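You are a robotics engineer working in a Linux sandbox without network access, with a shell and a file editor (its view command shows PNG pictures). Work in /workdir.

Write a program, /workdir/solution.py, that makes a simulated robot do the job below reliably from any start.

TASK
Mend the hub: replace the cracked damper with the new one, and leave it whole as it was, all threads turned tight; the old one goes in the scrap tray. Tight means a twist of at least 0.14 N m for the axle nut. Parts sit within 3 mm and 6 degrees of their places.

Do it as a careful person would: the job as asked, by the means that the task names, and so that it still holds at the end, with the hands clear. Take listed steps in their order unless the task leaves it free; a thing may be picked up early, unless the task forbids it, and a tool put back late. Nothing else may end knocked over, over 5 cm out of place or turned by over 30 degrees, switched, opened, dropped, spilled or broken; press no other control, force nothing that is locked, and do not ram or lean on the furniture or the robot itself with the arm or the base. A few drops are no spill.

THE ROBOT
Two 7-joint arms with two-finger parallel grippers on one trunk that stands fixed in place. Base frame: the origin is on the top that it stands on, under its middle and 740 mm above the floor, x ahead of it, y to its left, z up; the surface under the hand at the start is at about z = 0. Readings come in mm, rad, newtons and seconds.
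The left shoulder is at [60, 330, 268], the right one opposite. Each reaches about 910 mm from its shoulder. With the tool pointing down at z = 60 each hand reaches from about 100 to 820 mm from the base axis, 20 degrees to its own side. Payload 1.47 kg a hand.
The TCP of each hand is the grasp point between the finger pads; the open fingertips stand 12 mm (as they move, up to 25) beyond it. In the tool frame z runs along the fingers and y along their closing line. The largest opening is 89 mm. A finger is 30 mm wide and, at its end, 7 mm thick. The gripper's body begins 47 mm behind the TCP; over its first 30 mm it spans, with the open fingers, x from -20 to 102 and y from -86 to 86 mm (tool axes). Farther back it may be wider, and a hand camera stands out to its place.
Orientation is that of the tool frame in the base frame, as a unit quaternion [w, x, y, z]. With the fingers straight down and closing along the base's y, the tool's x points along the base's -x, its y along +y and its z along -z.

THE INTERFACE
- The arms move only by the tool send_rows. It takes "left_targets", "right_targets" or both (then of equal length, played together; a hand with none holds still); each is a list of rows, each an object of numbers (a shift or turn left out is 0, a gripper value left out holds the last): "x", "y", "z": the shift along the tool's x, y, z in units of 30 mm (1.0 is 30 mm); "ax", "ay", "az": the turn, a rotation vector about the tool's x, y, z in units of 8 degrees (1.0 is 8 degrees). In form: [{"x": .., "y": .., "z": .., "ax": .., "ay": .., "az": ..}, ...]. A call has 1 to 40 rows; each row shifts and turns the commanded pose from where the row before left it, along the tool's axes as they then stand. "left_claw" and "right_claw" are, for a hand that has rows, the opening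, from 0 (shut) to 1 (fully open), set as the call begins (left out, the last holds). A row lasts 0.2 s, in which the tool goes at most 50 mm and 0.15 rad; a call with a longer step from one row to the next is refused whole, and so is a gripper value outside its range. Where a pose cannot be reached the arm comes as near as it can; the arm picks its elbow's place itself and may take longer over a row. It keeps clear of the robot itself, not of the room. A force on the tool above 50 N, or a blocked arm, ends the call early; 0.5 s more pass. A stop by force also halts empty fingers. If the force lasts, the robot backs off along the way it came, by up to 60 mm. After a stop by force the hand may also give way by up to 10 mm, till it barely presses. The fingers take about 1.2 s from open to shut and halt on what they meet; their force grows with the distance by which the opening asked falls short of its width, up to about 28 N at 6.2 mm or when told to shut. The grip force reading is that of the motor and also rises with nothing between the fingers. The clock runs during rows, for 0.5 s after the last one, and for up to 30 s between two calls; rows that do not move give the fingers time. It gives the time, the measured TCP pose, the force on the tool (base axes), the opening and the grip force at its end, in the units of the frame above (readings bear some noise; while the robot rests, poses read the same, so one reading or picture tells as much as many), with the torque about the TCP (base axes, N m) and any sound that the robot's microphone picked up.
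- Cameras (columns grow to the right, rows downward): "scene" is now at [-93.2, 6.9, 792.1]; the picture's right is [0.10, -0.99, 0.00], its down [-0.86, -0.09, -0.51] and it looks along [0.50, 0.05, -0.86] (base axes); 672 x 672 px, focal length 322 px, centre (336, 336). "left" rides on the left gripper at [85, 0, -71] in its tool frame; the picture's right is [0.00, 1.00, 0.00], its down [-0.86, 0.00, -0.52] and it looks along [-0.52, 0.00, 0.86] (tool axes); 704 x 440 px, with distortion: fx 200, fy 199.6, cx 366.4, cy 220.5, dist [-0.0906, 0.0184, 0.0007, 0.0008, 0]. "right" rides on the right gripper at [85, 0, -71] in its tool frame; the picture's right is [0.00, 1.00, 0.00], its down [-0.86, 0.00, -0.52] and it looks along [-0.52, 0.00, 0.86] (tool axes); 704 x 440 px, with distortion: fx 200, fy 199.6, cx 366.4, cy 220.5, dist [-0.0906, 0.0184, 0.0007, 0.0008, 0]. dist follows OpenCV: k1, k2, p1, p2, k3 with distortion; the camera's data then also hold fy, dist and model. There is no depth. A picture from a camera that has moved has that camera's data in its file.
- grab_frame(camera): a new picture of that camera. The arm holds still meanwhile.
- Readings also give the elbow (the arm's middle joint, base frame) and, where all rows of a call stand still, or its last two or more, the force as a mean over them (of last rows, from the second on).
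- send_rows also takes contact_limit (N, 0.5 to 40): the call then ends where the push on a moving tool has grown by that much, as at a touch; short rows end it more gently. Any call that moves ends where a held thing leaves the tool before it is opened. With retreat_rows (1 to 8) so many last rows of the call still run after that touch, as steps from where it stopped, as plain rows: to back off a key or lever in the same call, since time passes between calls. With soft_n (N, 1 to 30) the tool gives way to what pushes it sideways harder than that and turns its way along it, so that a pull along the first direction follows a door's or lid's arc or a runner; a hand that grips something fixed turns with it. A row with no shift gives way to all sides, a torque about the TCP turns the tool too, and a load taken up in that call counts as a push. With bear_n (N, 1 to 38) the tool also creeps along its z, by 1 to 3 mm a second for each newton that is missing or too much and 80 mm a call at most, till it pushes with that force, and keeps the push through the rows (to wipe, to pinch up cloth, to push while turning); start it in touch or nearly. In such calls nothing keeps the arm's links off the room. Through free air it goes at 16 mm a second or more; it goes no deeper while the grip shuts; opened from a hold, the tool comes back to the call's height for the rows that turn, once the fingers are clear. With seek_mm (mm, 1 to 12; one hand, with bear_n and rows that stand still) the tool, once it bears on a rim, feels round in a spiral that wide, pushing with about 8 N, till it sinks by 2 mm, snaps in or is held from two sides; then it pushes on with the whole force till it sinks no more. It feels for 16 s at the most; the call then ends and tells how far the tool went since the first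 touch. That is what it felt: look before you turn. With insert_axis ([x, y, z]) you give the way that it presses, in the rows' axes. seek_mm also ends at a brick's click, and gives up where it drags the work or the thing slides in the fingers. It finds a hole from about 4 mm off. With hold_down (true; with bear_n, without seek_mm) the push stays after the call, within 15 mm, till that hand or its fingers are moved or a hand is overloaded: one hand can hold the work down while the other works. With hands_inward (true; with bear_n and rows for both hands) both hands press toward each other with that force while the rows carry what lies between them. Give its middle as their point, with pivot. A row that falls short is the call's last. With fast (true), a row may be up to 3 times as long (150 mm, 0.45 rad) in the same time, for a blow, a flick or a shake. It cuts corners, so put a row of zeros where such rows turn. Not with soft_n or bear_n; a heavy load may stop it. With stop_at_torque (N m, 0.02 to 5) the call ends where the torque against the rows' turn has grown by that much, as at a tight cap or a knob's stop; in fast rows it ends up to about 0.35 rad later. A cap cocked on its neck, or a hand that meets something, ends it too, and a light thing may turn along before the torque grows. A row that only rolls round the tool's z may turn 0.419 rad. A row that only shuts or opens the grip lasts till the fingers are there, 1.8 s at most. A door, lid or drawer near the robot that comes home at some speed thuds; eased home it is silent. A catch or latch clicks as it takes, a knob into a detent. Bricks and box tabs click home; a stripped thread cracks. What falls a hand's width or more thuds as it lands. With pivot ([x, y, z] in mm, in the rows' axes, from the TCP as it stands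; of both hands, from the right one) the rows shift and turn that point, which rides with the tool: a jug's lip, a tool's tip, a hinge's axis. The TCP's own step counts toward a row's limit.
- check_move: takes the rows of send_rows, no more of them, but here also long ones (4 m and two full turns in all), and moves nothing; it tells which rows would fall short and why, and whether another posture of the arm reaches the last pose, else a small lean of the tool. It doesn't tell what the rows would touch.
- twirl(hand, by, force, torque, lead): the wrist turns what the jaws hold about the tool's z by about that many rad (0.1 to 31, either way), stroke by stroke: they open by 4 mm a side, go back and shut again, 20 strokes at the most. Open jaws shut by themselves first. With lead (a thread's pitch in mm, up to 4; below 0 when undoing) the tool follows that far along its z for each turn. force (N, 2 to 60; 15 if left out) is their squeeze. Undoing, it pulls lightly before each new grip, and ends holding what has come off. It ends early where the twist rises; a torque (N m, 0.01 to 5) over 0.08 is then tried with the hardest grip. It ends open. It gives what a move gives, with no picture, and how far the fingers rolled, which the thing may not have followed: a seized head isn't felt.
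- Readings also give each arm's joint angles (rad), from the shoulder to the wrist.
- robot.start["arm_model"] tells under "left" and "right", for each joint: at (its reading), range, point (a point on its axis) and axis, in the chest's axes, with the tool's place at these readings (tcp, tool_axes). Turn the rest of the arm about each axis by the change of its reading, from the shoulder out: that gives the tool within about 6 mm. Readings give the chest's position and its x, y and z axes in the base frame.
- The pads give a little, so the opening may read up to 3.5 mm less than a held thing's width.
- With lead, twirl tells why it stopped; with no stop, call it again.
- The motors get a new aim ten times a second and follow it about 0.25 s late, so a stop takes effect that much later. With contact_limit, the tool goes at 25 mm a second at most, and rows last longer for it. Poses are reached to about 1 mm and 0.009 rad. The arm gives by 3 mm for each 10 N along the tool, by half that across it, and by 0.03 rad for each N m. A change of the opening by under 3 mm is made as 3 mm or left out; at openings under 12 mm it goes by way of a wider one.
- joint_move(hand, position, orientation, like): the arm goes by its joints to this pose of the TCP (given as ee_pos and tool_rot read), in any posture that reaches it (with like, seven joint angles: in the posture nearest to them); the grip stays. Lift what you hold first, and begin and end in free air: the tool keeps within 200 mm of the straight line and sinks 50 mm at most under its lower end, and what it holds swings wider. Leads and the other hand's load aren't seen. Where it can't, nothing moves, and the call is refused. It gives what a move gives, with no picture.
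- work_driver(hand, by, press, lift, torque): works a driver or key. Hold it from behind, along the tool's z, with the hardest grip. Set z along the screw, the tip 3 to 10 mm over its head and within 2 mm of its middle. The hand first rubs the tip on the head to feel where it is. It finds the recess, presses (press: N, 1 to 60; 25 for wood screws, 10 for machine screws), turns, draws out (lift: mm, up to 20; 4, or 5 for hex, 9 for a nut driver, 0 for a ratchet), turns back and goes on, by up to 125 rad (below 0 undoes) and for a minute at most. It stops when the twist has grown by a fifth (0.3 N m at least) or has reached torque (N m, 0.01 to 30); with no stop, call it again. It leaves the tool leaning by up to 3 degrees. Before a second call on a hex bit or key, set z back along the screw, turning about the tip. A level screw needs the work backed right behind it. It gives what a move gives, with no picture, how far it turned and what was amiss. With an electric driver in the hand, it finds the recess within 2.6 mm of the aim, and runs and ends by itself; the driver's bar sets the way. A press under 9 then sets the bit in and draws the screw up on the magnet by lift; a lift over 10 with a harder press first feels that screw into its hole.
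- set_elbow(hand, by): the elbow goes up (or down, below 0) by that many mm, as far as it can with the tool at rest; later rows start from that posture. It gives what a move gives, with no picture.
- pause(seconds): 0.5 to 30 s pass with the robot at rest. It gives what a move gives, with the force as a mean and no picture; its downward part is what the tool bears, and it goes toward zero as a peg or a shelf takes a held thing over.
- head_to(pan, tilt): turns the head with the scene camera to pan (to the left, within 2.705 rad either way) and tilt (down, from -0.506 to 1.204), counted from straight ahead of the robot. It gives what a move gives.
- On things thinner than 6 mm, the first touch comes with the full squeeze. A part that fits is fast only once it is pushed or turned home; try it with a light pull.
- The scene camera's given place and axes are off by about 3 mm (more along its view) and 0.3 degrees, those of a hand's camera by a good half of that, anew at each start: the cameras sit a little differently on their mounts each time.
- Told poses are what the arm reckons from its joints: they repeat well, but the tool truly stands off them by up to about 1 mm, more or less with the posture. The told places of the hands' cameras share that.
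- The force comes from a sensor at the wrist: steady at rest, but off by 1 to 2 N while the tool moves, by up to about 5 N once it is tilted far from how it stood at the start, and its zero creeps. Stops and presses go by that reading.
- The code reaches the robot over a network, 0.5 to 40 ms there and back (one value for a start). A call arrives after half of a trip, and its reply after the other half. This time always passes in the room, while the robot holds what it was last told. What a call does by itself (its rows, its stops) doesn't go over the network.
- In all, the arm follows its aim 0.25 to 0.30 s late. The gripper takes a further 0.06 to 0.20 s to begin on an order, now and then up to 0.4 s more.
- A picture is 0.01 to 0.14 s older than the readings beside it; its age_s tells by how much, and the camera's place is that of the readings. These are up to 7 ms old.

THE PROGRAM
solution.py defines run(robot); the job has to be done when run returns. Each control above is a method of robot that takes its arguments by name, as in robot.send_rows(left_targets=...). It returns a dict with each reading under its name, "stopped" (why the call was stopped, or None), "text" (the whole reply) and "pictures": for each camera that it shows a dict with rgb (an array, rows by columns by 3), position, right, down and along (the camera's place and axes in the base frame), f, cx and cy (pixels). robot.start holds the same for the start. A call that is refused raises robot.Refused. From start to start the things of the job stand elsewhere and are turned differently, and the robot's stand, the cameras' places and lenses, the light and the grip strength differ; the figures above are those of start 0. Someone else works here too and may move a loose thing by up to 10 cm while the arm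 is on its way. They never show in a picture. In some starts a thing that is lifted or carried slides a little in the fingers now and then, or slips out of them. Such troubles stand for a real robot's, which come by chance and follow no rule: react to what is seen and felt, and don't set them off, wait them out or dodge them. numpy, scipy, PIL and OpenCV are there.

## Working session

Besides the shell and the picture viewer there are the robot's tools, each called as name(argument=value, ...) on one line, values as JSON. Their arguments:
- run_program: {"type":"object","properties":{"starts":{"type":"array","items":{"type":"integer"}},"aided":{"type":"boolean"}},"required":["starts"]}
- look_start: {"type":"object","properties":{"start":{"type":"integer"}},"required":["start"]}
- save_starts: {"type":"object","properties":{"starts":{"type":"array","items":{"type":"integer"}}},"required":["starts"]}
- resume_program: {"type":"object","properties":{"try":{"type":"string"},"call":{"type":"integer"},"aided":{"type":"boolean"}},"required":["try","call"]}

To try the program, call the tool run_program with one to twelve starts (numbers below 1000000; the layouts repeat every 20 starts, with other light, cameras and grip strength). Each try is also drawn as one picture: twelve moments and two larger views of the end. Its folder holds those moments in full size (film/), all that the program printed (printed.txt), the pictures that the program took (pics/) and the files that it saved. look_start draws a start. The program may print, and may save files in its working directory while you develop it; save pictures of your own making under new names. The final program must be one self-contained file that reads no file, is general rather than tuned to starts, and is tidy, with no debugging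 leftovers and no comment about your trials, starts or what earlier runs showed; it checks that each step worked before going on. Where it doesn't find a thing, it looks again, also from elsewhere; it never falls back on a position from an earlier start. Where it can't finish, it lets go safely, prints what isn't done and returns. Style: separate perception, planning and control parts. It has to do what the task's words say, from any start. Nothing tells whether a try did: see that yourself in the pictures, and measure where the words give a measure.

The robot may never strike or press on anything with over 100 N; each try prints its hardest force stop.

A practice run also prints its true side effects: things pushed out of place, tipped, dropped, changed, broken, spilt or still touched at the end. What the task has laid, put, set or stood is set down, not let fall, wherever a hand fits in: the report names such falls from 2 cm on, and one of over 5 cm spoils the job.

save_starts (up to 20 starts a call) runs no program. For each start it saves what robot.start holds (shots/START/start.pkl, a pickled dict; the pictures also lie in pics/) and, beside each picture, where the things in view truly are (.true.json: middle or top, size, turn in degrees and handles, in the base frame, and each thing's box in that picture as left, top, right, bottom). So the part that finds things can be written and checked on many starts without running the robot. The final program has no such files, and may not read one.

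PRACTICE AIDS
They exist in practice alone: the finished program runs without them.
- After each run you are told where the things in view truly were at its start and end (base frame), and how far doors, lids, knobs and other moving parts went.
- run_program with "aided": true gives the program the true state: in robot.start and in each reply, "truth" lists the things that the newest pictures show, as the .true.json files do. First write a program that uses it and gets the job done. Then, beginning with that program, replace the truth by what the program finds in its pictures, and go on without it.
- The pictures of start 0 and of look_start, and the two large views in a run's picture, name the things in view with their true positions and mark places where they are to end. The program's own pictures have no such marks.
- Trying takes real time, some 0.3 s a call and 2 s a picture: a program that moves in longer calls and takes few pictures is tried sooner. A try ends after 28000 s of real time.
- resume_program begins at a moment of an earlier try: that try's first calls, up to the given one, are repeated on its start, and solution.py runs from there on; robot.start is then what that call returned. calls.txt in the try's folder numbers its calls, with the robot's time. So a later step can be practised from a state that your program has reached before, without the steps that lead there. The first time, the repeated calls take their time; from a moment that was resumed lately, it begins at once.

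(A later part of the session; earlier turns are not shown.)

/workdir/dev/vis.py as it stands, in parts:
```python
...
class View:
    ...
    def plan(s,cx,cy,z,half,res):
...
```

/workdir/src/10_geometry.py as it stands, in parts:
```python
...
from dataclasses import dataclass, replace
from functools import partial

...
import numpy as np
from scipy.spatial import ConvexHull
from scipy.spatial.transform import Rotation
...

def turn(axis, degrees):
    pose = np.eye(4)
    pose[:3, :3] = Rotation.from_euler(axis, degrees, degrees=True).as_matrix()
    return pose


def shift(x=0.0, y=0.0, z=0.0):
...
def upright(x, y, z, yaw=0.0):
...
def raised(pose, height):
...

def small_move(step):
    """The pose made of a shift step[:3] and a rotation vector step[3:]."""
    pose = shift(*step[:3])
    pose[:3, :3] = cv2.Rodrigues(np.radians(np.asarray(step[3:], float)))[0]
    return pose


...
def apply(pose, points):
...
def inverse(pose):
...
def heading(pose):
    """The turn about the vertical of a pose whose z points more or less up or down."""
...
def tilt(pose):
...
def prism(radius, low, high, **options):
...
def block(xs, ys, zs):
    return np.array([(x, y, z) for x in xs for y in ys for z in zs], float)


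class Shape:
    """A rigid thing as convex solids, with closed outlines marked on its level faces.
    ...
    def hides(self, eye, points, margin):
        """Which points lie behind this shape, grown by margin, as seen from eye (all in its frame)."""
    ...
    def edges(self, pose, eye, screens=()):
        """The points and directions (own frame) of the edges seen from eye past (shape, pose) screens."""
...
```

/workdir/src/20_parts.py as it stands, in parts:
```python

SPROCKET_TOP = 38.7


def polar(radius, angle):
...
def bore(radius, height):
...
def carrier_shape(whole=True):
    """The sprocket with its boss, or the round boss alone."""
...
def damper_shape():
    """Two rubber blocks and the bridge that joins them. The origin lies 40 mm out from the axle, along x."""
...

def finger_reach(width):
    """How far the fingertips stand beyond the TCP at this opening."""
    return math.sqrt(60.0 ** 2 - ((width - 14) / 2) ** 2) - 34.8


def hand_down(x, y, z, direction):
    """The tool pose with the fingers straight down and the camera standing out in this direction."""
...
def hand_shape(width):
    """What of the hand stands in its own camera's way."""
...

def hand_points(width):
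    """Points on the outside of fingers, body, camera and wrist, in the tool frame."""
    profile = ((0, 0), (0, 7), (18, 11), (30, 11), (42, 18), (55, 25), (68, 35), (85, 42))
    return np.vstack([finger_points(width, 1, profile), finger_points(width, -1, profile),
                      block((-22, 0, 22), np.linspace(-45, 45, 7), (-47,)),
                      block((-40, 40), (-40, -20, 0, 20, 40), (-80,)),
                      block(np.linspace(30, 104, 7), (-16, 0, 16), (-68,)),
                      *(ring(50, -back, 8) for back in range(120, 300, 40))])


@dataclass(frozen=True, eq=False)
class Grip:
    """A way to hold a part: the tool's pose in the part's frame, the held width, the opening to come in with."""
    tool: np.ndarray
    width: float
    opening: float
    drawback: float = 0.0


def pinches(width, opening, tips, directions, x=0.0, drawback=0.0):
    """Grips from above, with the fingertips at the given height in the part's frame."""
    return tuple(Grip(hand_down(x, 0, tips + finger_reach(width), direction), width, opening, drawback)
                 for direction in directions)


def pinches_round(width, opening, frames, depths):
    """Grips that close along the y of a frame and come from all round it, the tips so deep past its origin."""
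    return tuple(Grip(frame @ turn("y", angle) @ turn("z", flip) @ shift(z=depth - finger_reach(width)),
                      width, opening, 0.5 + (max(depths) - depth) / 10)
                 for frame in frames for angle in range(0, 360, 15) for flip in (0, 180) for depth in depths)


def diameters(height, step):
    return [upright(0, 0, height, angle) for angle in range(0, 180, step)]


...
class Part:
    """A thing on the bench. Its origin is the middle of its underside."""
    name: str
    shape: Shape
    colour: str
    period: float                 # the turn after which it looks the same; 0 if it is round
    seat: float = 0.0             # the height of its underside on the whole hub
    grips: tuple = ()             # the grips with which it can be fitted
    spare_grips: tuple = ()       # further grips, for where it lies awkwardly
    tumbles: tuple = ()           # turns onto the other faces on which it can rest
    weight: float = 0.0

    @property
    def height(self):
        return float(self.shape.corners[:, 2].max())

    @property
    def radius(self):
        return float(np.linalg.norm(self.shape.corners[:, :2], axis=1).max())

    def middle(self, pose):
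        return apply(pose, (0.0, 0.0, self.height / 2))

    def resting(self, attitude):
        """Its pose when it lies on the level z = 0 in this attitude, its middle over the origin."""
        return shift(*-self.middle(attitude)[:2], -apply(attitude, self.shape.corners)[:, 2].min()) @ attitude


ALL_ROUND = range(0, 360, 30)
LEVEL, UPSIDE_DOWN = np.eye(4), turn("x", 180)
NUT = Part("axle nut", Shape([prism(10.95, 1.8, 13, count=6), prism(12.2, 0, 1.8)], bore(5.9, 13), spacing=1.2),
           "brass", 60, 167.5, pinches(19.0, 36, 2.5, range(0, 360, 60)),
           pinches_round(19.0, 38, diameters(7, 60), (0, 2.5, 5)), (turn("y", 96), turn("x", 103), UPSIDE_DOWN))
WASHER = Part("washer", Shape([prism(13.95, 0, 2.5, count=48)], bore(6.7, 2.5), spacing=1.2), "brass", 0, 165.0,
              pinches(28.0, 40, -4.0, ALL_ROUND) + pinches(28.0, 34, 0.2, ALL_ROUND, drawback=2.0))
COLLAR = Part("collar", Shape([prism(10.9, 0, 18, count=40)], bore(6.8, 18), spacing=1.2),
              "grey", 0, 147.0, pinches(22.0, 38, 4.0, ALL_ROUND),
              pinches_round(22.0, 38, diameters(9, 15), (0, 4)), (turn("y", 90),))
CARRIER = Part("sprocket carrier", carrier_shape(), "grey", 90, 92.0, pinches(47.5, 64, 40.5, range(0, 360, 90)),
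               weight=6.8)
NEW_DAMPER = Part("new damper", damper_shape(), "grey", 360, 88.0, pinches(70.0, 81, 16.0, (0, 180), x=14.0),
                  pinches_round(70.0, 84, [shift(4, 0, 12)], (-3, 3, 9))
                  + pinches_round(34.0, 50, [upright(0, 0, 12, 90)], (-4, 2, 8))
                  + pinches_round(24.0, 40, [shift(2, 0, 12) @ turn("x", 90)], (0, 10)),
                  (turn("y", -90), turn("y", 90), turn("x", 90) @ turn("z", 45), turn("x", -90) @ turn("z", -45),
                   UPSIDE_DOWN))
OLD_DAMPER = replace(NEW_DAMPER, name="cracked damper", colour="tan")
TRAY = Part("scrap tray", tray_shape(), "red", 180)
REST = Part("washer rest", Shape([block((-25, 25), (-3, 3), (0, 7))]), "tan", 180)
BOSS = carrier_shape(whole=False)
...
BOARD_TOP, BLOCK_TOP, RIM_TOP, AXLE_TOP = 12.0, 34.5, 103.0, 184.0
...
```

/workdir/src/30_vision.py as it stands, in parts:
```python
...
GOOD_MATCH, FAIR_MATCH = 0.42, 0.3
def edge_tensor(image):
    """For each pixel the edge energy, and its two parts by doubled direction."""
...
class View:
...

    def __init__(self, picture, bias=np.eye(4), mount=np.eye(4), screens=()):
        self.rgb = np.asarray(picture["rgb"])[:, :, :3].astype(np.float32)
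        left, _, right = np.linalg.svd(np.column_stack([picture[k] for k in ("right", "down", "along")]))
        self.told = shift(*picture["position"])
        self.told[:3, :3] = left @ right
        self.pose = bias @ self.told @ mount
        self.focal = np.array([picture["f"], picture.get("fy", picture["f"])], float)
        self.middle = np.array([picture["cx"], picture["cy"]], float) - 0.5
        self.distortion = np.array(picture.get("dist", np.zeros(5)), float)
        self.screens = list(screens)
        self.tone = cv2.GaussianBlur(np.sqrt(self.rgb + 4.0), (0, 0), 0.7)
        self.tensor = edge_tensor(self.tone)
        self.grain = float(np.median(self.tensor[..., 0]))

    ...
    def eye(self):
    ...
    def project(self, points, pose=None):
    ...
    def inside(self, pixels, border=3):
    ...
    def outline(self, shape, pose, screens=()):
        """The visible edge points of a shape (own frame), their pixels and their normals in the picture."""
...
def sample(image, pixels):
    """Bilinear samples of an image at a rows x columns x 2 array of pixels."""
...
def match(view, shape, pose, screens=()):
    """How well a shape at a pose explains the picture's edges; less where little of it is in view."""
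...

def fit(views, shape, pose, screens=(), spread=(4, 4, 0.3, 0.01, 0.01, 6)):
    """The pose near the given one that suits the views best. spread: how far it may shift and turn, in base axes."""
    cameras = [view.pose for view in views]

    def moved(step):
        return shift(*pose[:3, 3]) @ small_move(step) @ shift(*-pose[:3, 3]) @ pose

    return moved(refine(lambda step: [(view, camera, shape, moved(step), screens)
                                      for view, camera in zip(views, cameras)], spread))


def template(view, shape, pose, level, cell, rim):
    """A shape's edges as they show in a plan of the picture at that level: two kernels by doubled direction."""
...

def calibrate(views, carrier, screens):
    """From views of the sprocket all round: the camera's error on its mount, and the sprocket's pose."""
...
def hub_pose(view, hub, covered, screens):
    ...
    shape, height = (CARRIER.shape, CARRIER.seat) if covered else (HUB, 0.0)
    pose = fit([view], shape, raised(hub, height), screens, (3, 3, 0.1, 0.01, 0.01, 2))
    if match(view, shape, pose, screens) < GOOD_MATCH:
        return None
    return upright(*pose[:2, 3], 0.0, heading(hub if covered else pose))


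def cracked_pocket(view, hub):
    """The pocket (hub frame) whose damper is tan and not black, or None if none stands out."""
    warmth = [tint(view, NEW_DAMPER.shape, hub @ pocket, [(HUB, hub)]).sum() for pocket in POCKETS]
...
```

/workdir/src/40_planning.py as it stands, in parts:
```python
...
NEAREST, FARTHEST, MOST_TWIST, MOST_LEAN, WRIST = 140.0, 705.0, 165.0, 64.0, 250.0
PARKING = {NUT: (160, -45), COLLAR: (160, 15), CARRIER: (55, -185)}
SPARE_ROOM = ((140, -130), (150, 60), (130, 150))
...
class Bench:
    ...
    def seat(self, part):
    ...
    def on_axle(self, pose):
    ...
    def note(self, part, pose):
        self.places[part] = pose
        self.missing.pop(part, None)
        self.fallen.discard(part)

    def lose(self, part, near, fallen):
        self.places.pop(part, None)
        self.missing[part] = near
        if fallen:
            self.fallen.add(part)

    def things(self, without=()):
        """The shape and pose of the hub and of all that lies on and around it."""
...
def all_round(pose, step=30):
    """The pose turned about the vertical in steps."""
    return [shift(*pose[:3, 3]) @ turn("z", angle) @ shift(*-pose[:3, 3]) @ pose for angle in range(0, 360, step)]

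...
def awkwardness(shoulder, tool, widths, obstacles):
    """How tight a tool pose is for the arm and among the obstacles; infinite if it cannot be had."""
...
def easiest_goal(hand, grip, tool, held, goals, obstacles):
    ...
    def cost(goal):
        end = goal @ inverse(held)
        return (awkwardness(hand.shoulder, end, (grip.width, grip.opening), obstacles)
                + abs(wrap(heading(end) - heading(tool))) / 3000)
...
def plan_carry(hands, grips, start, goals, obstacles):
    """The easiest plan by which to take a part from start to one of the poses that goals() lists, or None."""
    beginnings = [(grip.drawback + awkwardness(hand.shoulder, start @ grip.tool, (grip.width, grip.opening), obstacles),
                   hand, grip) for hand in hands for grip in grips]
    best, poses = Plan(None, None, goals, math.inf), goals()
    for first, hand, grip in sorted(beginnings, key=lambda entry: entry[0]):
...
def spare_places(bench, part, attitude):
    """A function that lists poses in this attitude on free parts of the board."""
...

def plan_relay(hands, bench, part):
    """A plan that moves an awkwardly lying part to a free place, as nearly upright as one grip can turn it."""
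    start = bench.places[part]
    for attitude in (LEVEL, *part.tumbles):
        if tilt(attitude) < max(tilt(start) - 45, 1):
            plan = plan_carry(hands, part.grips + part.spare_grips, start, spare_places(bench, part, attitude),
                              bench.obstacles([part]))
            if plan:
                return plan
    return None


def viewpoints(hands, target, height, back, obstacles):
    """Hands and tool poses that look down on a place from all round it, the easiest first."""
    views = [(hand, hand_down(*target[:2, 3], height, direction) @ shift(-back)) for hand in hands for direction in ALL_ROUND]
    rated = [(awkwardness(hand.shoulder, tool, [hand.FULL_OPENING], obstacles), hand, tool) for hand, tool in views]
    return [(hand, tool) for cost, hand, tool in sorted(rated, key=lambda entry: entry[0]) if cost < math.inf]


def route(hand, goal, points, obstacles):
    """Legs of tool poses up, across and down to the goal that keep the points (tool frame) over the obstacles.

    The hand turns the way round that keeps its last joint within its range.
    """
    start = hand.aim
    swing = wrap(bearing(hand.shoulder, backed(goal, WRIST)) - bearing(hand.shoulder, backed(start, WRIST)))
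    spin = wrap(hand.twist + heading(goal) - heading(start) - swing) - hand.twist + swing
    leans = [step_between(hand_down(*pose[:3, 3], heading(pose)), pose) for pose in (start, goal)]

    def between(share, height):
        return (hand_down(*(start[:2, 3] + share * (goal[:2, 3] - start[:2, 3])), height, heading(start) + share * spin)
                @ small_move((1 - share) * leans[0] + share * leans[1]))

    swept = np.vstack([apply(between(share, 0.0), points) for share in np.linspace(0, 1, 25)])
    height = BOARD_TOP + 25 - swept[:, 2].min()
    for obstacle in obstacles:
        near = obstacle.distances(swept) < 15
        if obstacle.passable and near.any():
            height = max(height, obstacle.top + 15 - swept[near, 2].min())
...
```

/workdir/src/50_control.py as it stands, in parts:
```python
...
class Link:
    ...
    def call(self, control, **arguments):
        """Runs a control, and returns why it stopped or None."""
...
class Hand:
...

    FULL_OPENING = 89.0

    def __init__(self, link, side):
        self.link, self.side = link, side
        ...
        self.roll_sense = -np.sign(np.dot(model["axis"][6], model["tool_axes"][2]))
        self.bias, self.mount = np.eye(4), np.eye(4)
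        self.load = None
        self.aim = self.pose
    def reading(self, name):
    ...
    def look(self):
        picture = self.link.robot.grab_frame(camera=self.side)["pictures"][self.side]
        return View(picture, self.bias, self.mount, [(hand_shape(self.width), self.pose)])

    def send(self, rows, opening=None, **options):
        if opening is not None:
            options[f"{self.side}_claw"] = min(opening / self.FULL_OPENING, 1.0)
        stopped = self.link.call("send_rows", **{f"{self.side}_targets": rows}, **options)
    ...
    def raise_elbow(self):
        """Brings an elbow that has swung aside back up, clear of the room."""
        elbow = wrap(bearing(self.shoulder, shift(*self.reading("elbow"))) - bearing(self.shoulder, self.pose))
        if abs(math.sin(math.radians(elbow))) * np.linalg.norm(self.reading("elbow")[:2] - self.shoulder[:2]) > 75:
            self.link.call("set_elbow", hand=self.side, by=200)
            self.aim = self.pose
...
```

```bash
cd /workdir && cp -r src /tmp/src_018 && python3 - <<'E'
import re
def sub(f, a, b, n=1):
    s=open(f).read(); assert s.count(a)>=1, (f,a); assert n!=1 or s.count(a)==1,(f,a,s.count(a)); open(f,'w').write(s.replace(a,b))
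def between(f, a, b, new):
    s=open(f).read(); i=s.index(a); j=s.index(b,i) if b else len(s); open(f,'w').write(s[:i]+new+s[j:])
g='src/10_geometry.py'
sub(g,'''def turn(axis, degrees):
    pose = np.eye(4)
    pose[:3, :3] = Rotation.from_euler(axis, degrees, degrees=True).as_matrix()
    return pose
''','''def turn(axis, degrees):
    return small_move(degrees * np.eye(6)[3 + "xyz".index(axis)])
''')
sub(g,'from functools import partial','from functools import lru_cache, partial')
sub(g,'from scipy.spatial import ConvexHull','from scipy.ndimage import maximum_filter\nfrom scipy.spatial import ConvexHull')
sub(g,'''    return np.array([(x, y, z) for x in xs for y in ys for z in zs], float)
''','''    return np.stack(np.meshgrid(xs, ys, zs, indexing="ij"), axis=-1).reshape(-1, 3).astype(float)
''')
sub(g,'''def small_move(step):''','''def spun(pose, angle):
    """A pose turned about the vertical through its origin."""
    return shift(*pose[:3, 3]) @ turn("z", angle) @ shift(*-pose[:3, 3]) @ pose


def small_move(step):''')
p='src/20_parts.py'
sub(p,'def hand_points(width):','@lru_cache(maxsize=64)\ndef hand_points(width):')
between(p,'@dataclass(frozen=True, eq=False)\nclass Grip','def diameters','''@dataclass(frozen=True, eq=False)
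class Grip:
    """A way to hold a part."""
    tool: np.ndarray              # the tool's pose in the part's frame
    width: float
    opening: float                # with which the fingers come in
    drawback: float = 0.0
    slack: float = 0.0            # how far above its place the part may be let go, for the fingertips' sake


def pinches(width, opening, tips, directions, x=0.0, **options):
    """Grips from above, with the fingertips at the given height in the part's frame."""
    return tuple(Grip(hand_down(x, 0, tips + finger_reach(width), direction), width, opening, **options)
                 for direction in directions)


def pinches_round(width, opening, frames, depths):
    """Grips that close along the y of a frame and come from all round it, the tips so deep past its origin."""
    ways = [frame @ turn("y", angle) @ turn("z", flip) for frame in frames for angle in range(0, 360, 15) for flip in (0, 180)]
    return tuple(Grip(way @ shift(aside, 0, depth - finger_reach(width)), width, opening,
                      1 + (max(depths) - depth) / 5 + abs(aside) / 20, slack=12.0)
                 for way in ways for depth in depths for aside in (-7, 0, 7))


''')
between(p,'def diameters','@dataclass(frozen=True, eq=False)\nclass Part','''def diameters(height, angles):
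    return [upright(0, 0, height, angle) for angle in angles]


''')
sub(p,'''    tumbles: tuple = ()           # turns onto the other faces on which it can rest
''','''    attitudes: tuple = (LEVEL,)   # the ways in which it can rest, from upright to the farthest from that
''')
sub(p,'''SPROCKET_TOP = 38.7
''','''SPROCKET_TOP = 38.7
LEVEL, UPSIDE_DOWN = np.eye(4), turn("x", 180)
''')
between(p,'ALL_ROUND = range','TRAY = Part','''ALL_ROUND = range(0, 360, 30)
NUT = Part("axle nut", Shape([prism(10.95, 1.8, 13, count=6), prism(12.2, 0, 1.8)], bore(5.9, 13), spacing=1.2),
           "brass", 60, 167.5, pinches(19.0, 36, 2.5, range(0, 360, 60)),
           pinches_round(19.0, 36, diameters(6.5, (0, 60, 120)), (0, 2.5, 5))
           + pinches_round(21.5, 36, diameters(6.5, (90,)), (0, 2.5, 5)),
           (LEVEL, turn("x", 90), turn("y", 90), UPSIDE_DOWN))
WASHER = Part("washer", Shape([prism(13.95, 0, 2.5, count=48)], bore(6.7, 2.5), spacing=1.2), "brass", 0, 165.0,
              pinches(28.0, 40, -4.0, ALL_ROUND) + pinches(28.0, 35, -0.5, ALL_ROUND, drawback=2.0))
COLLAR = Part("collar", Shape([prism(10.9, 0, 18, count=40)], bore(6.8, 18), spacing=1.2),
              "steel", 0, 147.0, pinches(22.0, 38, 4.0, ALL_ROUND),
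              pinches_round(22.0, 36, diameters(9, range(0, 180, 30)), (0, 3, 6)), (LEVEL, turn("y", 90)))
CARRIER = Part("sprocket carrier", carrier_shape(), "steel", 90, 92.0, pinches(47.5, 64, 40.5, range(0, 360, 90)),
               weight=6.8)
NEW_DAMPER = Part("new damper", damper_shape(), "black", 360, 88.0, pinches(70.0, 81, 16.0, (0, 180), x=14.0),
                  pinches_round(70.0, 84, [shift(4, 0, 12)], (-3, 3, 9))
                  + pinches_round(34.0, 50, [upright(0, 0, 12, 90)], (-4, 2, 8))
                  + pinches_round(24.0, 40, [shift(2, 0, 12) @ turn("x", 90)], (0, 10)),
                  (LEVEL, turn("y", 90), turn("y", -90), turn("x", 90) @ turn("z", 45), turn("x", -90) @ turn("z", -45),
                   UPSIDE_DOWN))
OLD_DAMPER = replace(NEW_DAMPER, name="cracked damper", colour="tan")
''')
v='src/30_vision.py'
sub(v,'mount=np.eye(4), screens=()):','mount=np.eye(4), screens=(), cast=(0.0, 0.0)):')
sub(v,'''        self.screens = list(screens)
''','''        self.screens, self.cast = list(screens), cast
''')
sub(v,'''def fit(views, shape, pose, screens=(), spread=(4, 4, 0.3, 0.01, 0.01, 6)):''','''def fit(views, shape, pose, screens=(), spread=(4, 4, 0.3, 0.01, 0.01, 6), **options):''')
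sub(v,'''zip(views, cameras)], spread))''','''zip(views, cameras)], spread, **options))''')
between(v,'def template(','def calibrate','''class Overhead:
    """A picture redrawn as seen from straight above, on a level square round a point."""

    def __init__(self, view, middle, half, size, detail):
        self.eye, self.middle = view.eye, middle
        self.cell = max(0.9 * np.linalg.norm(view.eye - middle) / view.focal[0], size / detail)
        self.rim = math.ceil(1.7 * size / self.cell)
        self.span = self.rim + math.ceil(half / self.cell)
        steps = np.arange(-self.span, self.span + 1) * self.cell
        pixels = view.project(middle + block(steps, steps, [0]).reshape(len(steps), -1, 3).swapaxes(0, 1))
        tensor = edge_tensor(sample(view.tone, pixels))
        slopes = tensor[..., 1:] / (tensor[..., :1] + 6 * view.grain + 0.02) * view.inside(pixels)[..., None]
        self.planes = cv2.split(cv2.GaussianBlur(slopes.astype(np.float32), (0, 0), 0.8))

    def cells(self, points):
        """Where points show, counted from the middle."""
        sight = points - self.eye
        return (self.eye[:2] + sight[..., :2] * (self.middle[2] - self.eye[2]) / sight[..., 2:] - self.middle[:2]) / self.cell

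    def scores(self, shape, pose):
        """How well the shape's outline suits the picture when it is slid to each cell."""
        points, tangents = shape.edges(pose, self.eye)
        places = self.cells(apply(pose, points))
        along = self.cells(apply(pose, points + 0.2 * tangents)) - places
        doubled, length = 2 * np.arctan2(along[:, 0], -along[:, 1]), np.linalg.norm(along, axis=1)
        column, row = np.clip(np.round(places).astype(int).T + self.rim, 0, 2 * self.rim)
        kernels = np.zeros((2, 2 * self.rim + 1, 2 * self.rim + 1), np.float32)
        for kernel, weights in zip(kernels, (np.cos(doubled), np.sin(doubled))):
            np.add.at(kernel, (row, column), weights * length / length.sum())
        return sum(cv2.filter2D(plane, -1, kernel) for plane, kernel in zip(self.planes, kernels))


def sightings(views, shape, poses, half, rise=0.0, detail=35):
    """Scores and poses where the views show a shape in one of the poses, shifted by up to half across and rise up."""
    seen = apply(poses[0], shape.edges(poses[0], views[0].eye)[0])
    middle = np.r_[np.mean([apply(pose, shape.corners.mean(axis=0)) for pose in poses], axis=0)[:2], np.median(seen[:, 2])]
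    size = np.linalg.norm(seen - middle, axis=1).max()
    plans = [Overhead(view, middle, half + rise, size, detail) for view in views]
    cell = min(plan.cell for plan in plans)
    across, up = (np.arange(-round(far / step), round(far / step) + 1) * step for far, step in ((half, cell), (rise, 2 * cell)))
    shifts = block(across, across, up).reshape(len(across), -1, 3)
    lookups = [plan.cells(middle + shifts) + plan.span for plan in plans]
    scores = np.array([np.mean([sample(plan.scores(shape, pose), lookup) for plan, lookup in zip(plans, lookups)], axis=0)
                       for pose in poses])
    best = scores.max(axis=0)
    return [(best[row, column], shift(*shifts[row, column]) @ poses[scores[:, row, column].argmax()])
            for row, column in np.argwhere((best >= maximum_filter(best, (7, 7 * len(up)))) & (best > 0.12))]


def likeliest(found, count):
    return [pose for _, pose in sorted(found, key=lambda entry: -entry[0])[:count]]


def guesses(view, shape, poses, half, count):
    """The likeliest poses within half of the given ones. Wide fields are cut into tiles, as the slant of view changes."""
    tiles = math.ceil(half / 45)
    offsets = (2 * np.arange(tiles) + 1 - tiles) * half / tiles
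    return likeliest([entry for offset in block(offsets, offsets, [0]) if view.inside(view.project(poses[0][:3, 3] + offset), -20)
                      for entry in sightings([view], shape, [shift(*offset) @ pose for pose in poses], half / tiles)], count)


def tint(view, shape, pose, screens=()):
    """The logarithms of red over green and of green over blue on a thing, less the camera's cast."""
    points = view.outline(shape, pose, screens)[0]
    inner = 0.8 * points + 0.2 * shape.corners.mean(axis=0)
    colours = np.log(sample(view.rgb, view.project(apply(pose, inner))[None])[0] + 3.0)
    return np.median(colours[:, :2] - colours[:, 1:], axis=0) - view.cast


def has_colour(view, part, pose, screens=()):
    red, yellow = tint(view, part.shape, pose, screens)
    warmth = red + yellow
    return {"red": red > 0.45, "brass": yellow > 0.25, "tan": warmth > 0.14, "black": warmth < 0.14,
            "steel": warmth < 0.4}[part.colour]


def merit(views, part, pose, screens):
    """How well views bear out a part at a pose; 0 if what lies there has another colour."""
    scores = [match(view, part.shape, pose, screens) for view in views]
    best = views[np.argmax(scores)]
    return float(np.mean(scores)) if max(scores) > 0 and has_colour(best, part, pose, screens) else 0.0


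def best_of(views, part, poses, screens, least):
    """Of some poses the one that the views bear out best, or None if they bear out none."""
    score, pose = max([(merit(views, part, pose, screens), pose) for pose in poses], key=lambda entry: entry[0], default=(0, None))
    return pose if score > least else None


def looks(part, pose, step):
    """A pose turned about the vertical in steps, through all the different looks that this gives the part."""
    period = part.period if abs(pose[2, 2]) > 0.99 else 360
    return [spun(pose, angle) for angle in np.arange(0, period, step)] if period else [pose]


def toothed(views, boss, screens):
    """The carrier's pose from that of its round boss."""
    return max((boss @ turn("z", angle) for angle in np.arange(-45, 45, 1.5)),
               key=lambda pose: sum(match(view, CARRIER.shape, pose, screens) for view in views))


def find(view, part, centre, half, screens=(), count=6):
    """The pose of a part that lies like centre and within half of it, or None if the view shows none."""
    if part is CARRIER:
        poses = [toothed([view], fit([view], BOSS, pose, screens), screens) for pose in guesses(view, BOSS, [centre], half, count)]
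    else:
        poses = guesses(view, part.shape, looks(part, centre, min(15, 230 / part.radius)), half, count)
    return best_of([view], part, [fit([view], part.shape, pose, screens) for pose in [centre, *poses]], screens, GOOD_MATCH)


def suspects(view, part, fields, screens):
    """Where a view may show a part that lies on any face in one of the (level pose, half width) fields, the likeliest first."""
    poses = [find(view, part, centre @ part.resting(attitude), half, screens, 4)
             for centre, half in fields for attitude in part.attitudes]
    return likeliest([(merit([view], part, pose, screens), pose) for pose in poses if pose is not None], len(poses))


def locate(views, part, suspect, screens):
    """The pose of a part that lies or leans in any way near a suspect, from close views; None if they show none."""
    floor = shift(*part.middle(suspect)[:2], apply(suspect, part.shape.corners)[:, 2].min())
    shape = BOSS if part is CARRIER else part.shape

    def best(leans, give):
        poses, spread = [], (3, 3, 3, give, give, 6)
        for attitude in (lean @ attitude for attitude in part.attitudes for lean in leans):
            seeds = looks(part, floor @ part.resting(attitude), 12 if shape is not BOSS else 90)
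            for seed in likeliest(sightings(views, shape, seeds, 20, 16, detail=18), 1):
                poses.append(fit(views, shape, seed, screens, spread, reaches=(7, 6, 5, 4, 3, 2, 1.5)))
        if part is CARRIER:
            poses = [fit(views, part.shape, toothed(views, pose, screens), screens, spread) for pose in poses]
        return best_of(views, part, poses, screens, FAIR_MATCH)

    lying, leaning = best([LEVEL], 0.01), best([LEVEL, turn("x", 25), turn("x", -25), turn("y", 25), turn("y", -25)], 10)
    rated = [(merit(views, part, pose, screens) + favour, pose) for pose, favour in ((lying, 0.03), (leaning, 0)) if pose is not None]
    return next(iter(likeliest([entry for entry in rated if entry[0] > GOOD_MATCH], 1)), None)


def confirm(view, part, seat, screens):
    """The pose of a part that its seat holds in place, or None if the view does not show it there."""
    turns = range(-30, 30, 10) if part is NUT else [0]
    spread = (0.1, 0.1, 0.1, 0.01, 0.01, 6 if part is NUT else 0.3)
    poses = [fit([view], part.shape, seat @ turn("z", angle), screens, spread) for angle in turns]
    return best_of([view], part, poses, screens, FAIR_MATCH)


''')
sub(v,'''    pose = fit([view], shape, raised(hub, height), screens, (3, 3, 0.1, 0.01, 0.01, 2))
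    if match(view, shape, pose, screens) < GOOD_MATCH:
        return None
    return upright(*pose[:2, 3], 0.0, heading(hub if covered else pose))
''','''    pose = fit([view], shape, raised(hub, height), screens, (3, 3, 0.1, 0.01, 0.01, 2))
    if match(view, shape, pose, screens) < GOOD_MATCH:
        seeds = guesses(view, shape, [spun(raised(hub, height), angle) for angle in (0, -3, 3)], 25, 1)
        pose = fit([view], shape, (*seeds, pose)[0], screens, (3, 3, 0.1, 0.01, 0.01, 2))
    if match(view, shape, pose, screens) < GOOD_MATCH:
        return None
    return upright(*pose[:2, 3], 0.0, heading(hub if covered else pose))
''')
l='src/40_planning.py'
sub(l,'''        self.places[part] = pose
        self.missing.pop(part, None)
        self.fallen.discard(part)
''','''        self.places[part] = shift(*(self.hub - pose)[:2, 3]) @ pose if self.on_axle(pose) else pose
        self.missing.pop(part, None)
''')
sub(l,'''    def lose(self, part, near, fallen):
        self.places.pop(part, None)
        self.missing[part] = near
        if fallen:
            self.fallen.add(part)
''','''    def lose(self, part, near, fallen=False):
        self.places.pop(part, None)
        self.missing[part] = near
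        if fallen:
            self.fallen.add(part)

    def landings(self, part, near):
        """The level fields, each with its half width, on which a part may have fallen."""
        top = CARRIER.seat + SPROCKET_TOP if self.covered else RIM_TOP + 6
        return [(shift(*near[:2, 3], BOARD_TOP), 220), (raised(self.hub, BLOCK_TOP), 80), (raised(self.hub, top), 80),
                (self.seat(part), 45 if part.period == 360 else 10)]
''')
sub(l,'''    return [shift(*pose[:3, 3]) @ turn("z", angle) @ shift(*-pose[:3, 3]) @ pose for angle in range(0, 360, step)]''',
'''    return [spun(pose, angle) for angle in range(0, 360, step)]''')
sub(l,'''        end = goal @ inverse(held)
''','''        end = raised(goal, TOUCH + grip.slack) @ inverse(held)
''')
sub(l,'''    beginnings = [(grip.drawback + awkwardness(hand.shoulder, start @ grip.tool, (grip.width, grip.opening), obstacles),
                   hand, grip) for hand in hands for grip in grips]
''','''    beginnings = [(grip.drawback + awkwardness(hand.shoulder, raised(start, TOUCH) @ grip.tool, (grip.width, grip.opening), obstacles),
                   hand, grip) for hand in hands for grip in grips]
''')
sub(l,'''PARKING = {''','''TOUCH = 1.5                       # fingertips that feel their way down may be planned this far into a surface
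PARKING = {''')
between(l,'def plan_relay','def route','''def plan_relay(hands, bench, part):
    """A plan that moves an awkwardly lying part to a free place, as nearly upright as one grip can turn it."""
    start = bench.places[part]
    now = np.argmin([abs(tilt(attitude) - tilt(start)) - attitude[2, :3] @ start[2, :3] for attitude in part.attitudes])
    plans = (plan_carry(hands, part.grips + part.spare_grips, start, spare_places(bench, part, attitude), bench.obstacles([part]))
             for attitude in part.attitudes[:now + 1])
    return next(filter(None, plans), None)


def viewpoint(hands, target, height, back, obstacles):
    """The easiest hand and tool pose that look down on a place, from higher up if need be."""
    views = [(hand, hand_down(*target[:2, 3], height + extra, direction) @ shift(-back - extra), extra)
             for hand in hands for direction in ALL_ROUND for extra in (0, 70, 140)]
    return min(views, key=lambda view: view[2] + awkwardness(view[0].shoulder, view[1], [FULL_OPENING], obstacles))[:2]


def close_viewpoints(hands, bench, part, pose):
    """A hand, and three tool poses in which its camera has a clear and close view of a part from different sides."""
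    middle, obstacles = part.middle(pose), bench.obstacles()
    lowest = apply(pose, part.shape.corners)[:, 2].max() + 40 + part.radius / 2

    def clear(tool):
        return not any(shape.hides(apply(inverse(place) @ tool, CAMERA), apply(inverse(place), [middle + (0, 0, 10)]), 0).any()
                       for shape, place in bench.things() if not bench.on_axle(pose))

    tools = [(extra / 60, hand_down(*middle[:2], lowest + extra, direction)) for direction in ALL_ROUND for extra in (0, 40, 80, 130, 190)]
    tools = [(cost + 20 * (not clear(tool)), tool) for cost, tool in tools]
    choices = []
    for hand in hands:
        rated, chosen = [(cost + awkwardness(hand.shoulder, tool, [FULL_OPENING], obstacles), tool) for cost, tool in tools], []
        for _ in range(3):
            chosen.append(min(rated, key=lambda entry: entry[0]))
            rated = [(cost + 4 * max(tool[:2, 0] @ chosen[-1][1][:2, 0] + 0.3, 0) ** 2, tool) for cost, tool in rated]
        choices.append((sum(cost for cost, _ in chosen), hand, [tool for cost, tool in chosen if cost < math.inf]))
    return min(choices, key=lambda entry: entry[0])[1:]


''')
sub(p,'def finger_reach(width):','''FULL_OPENING, CAMERA = 89.0, (85.0, 0.0, -71.0)


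def finger_reach(width):''')
c='src/50_control.py'
sub(c,'''    FULL_OPENING = 89.0

''','')
sub(c,'self.FULL_OPENING','FULL_OPENING')
sub(c,'''        self.bias, self.mount = np.eye(4), np.eye(4)
''','''        self.bias, self.mount, self.cast = np.eye(4), np.eye(4), np.zeros(2)
''')
sub(c,'[(hand_shape(self.width), self.pose)])','[(hand_shape(self.width), self.pose)], self.cast)')
between(c,'        """Brings an elbow','            self.link.call("set_elbow"','''        """Brings an elbow that has swung outward back up, clear of the room."""
        if abs(self.reading("elbow")[1]) > abs(self.shoulder[1]) + 120:
''')
E
grep -n "FULL_OPENING\|viewpoints" src/60_job.py
```

```text
44:                self.travel(hand, hand_down(*carrier[:2, 3], height, facing + turned) @ shift(-back), hand.FULL_OPENING)
68:        for hand, tool in viewpoints(hands or self.free_hands(), target, height, back, self.bench.obstacles())[:1]:
69:            self.travel(hand, tool, hand.FULL_OPENING)
```

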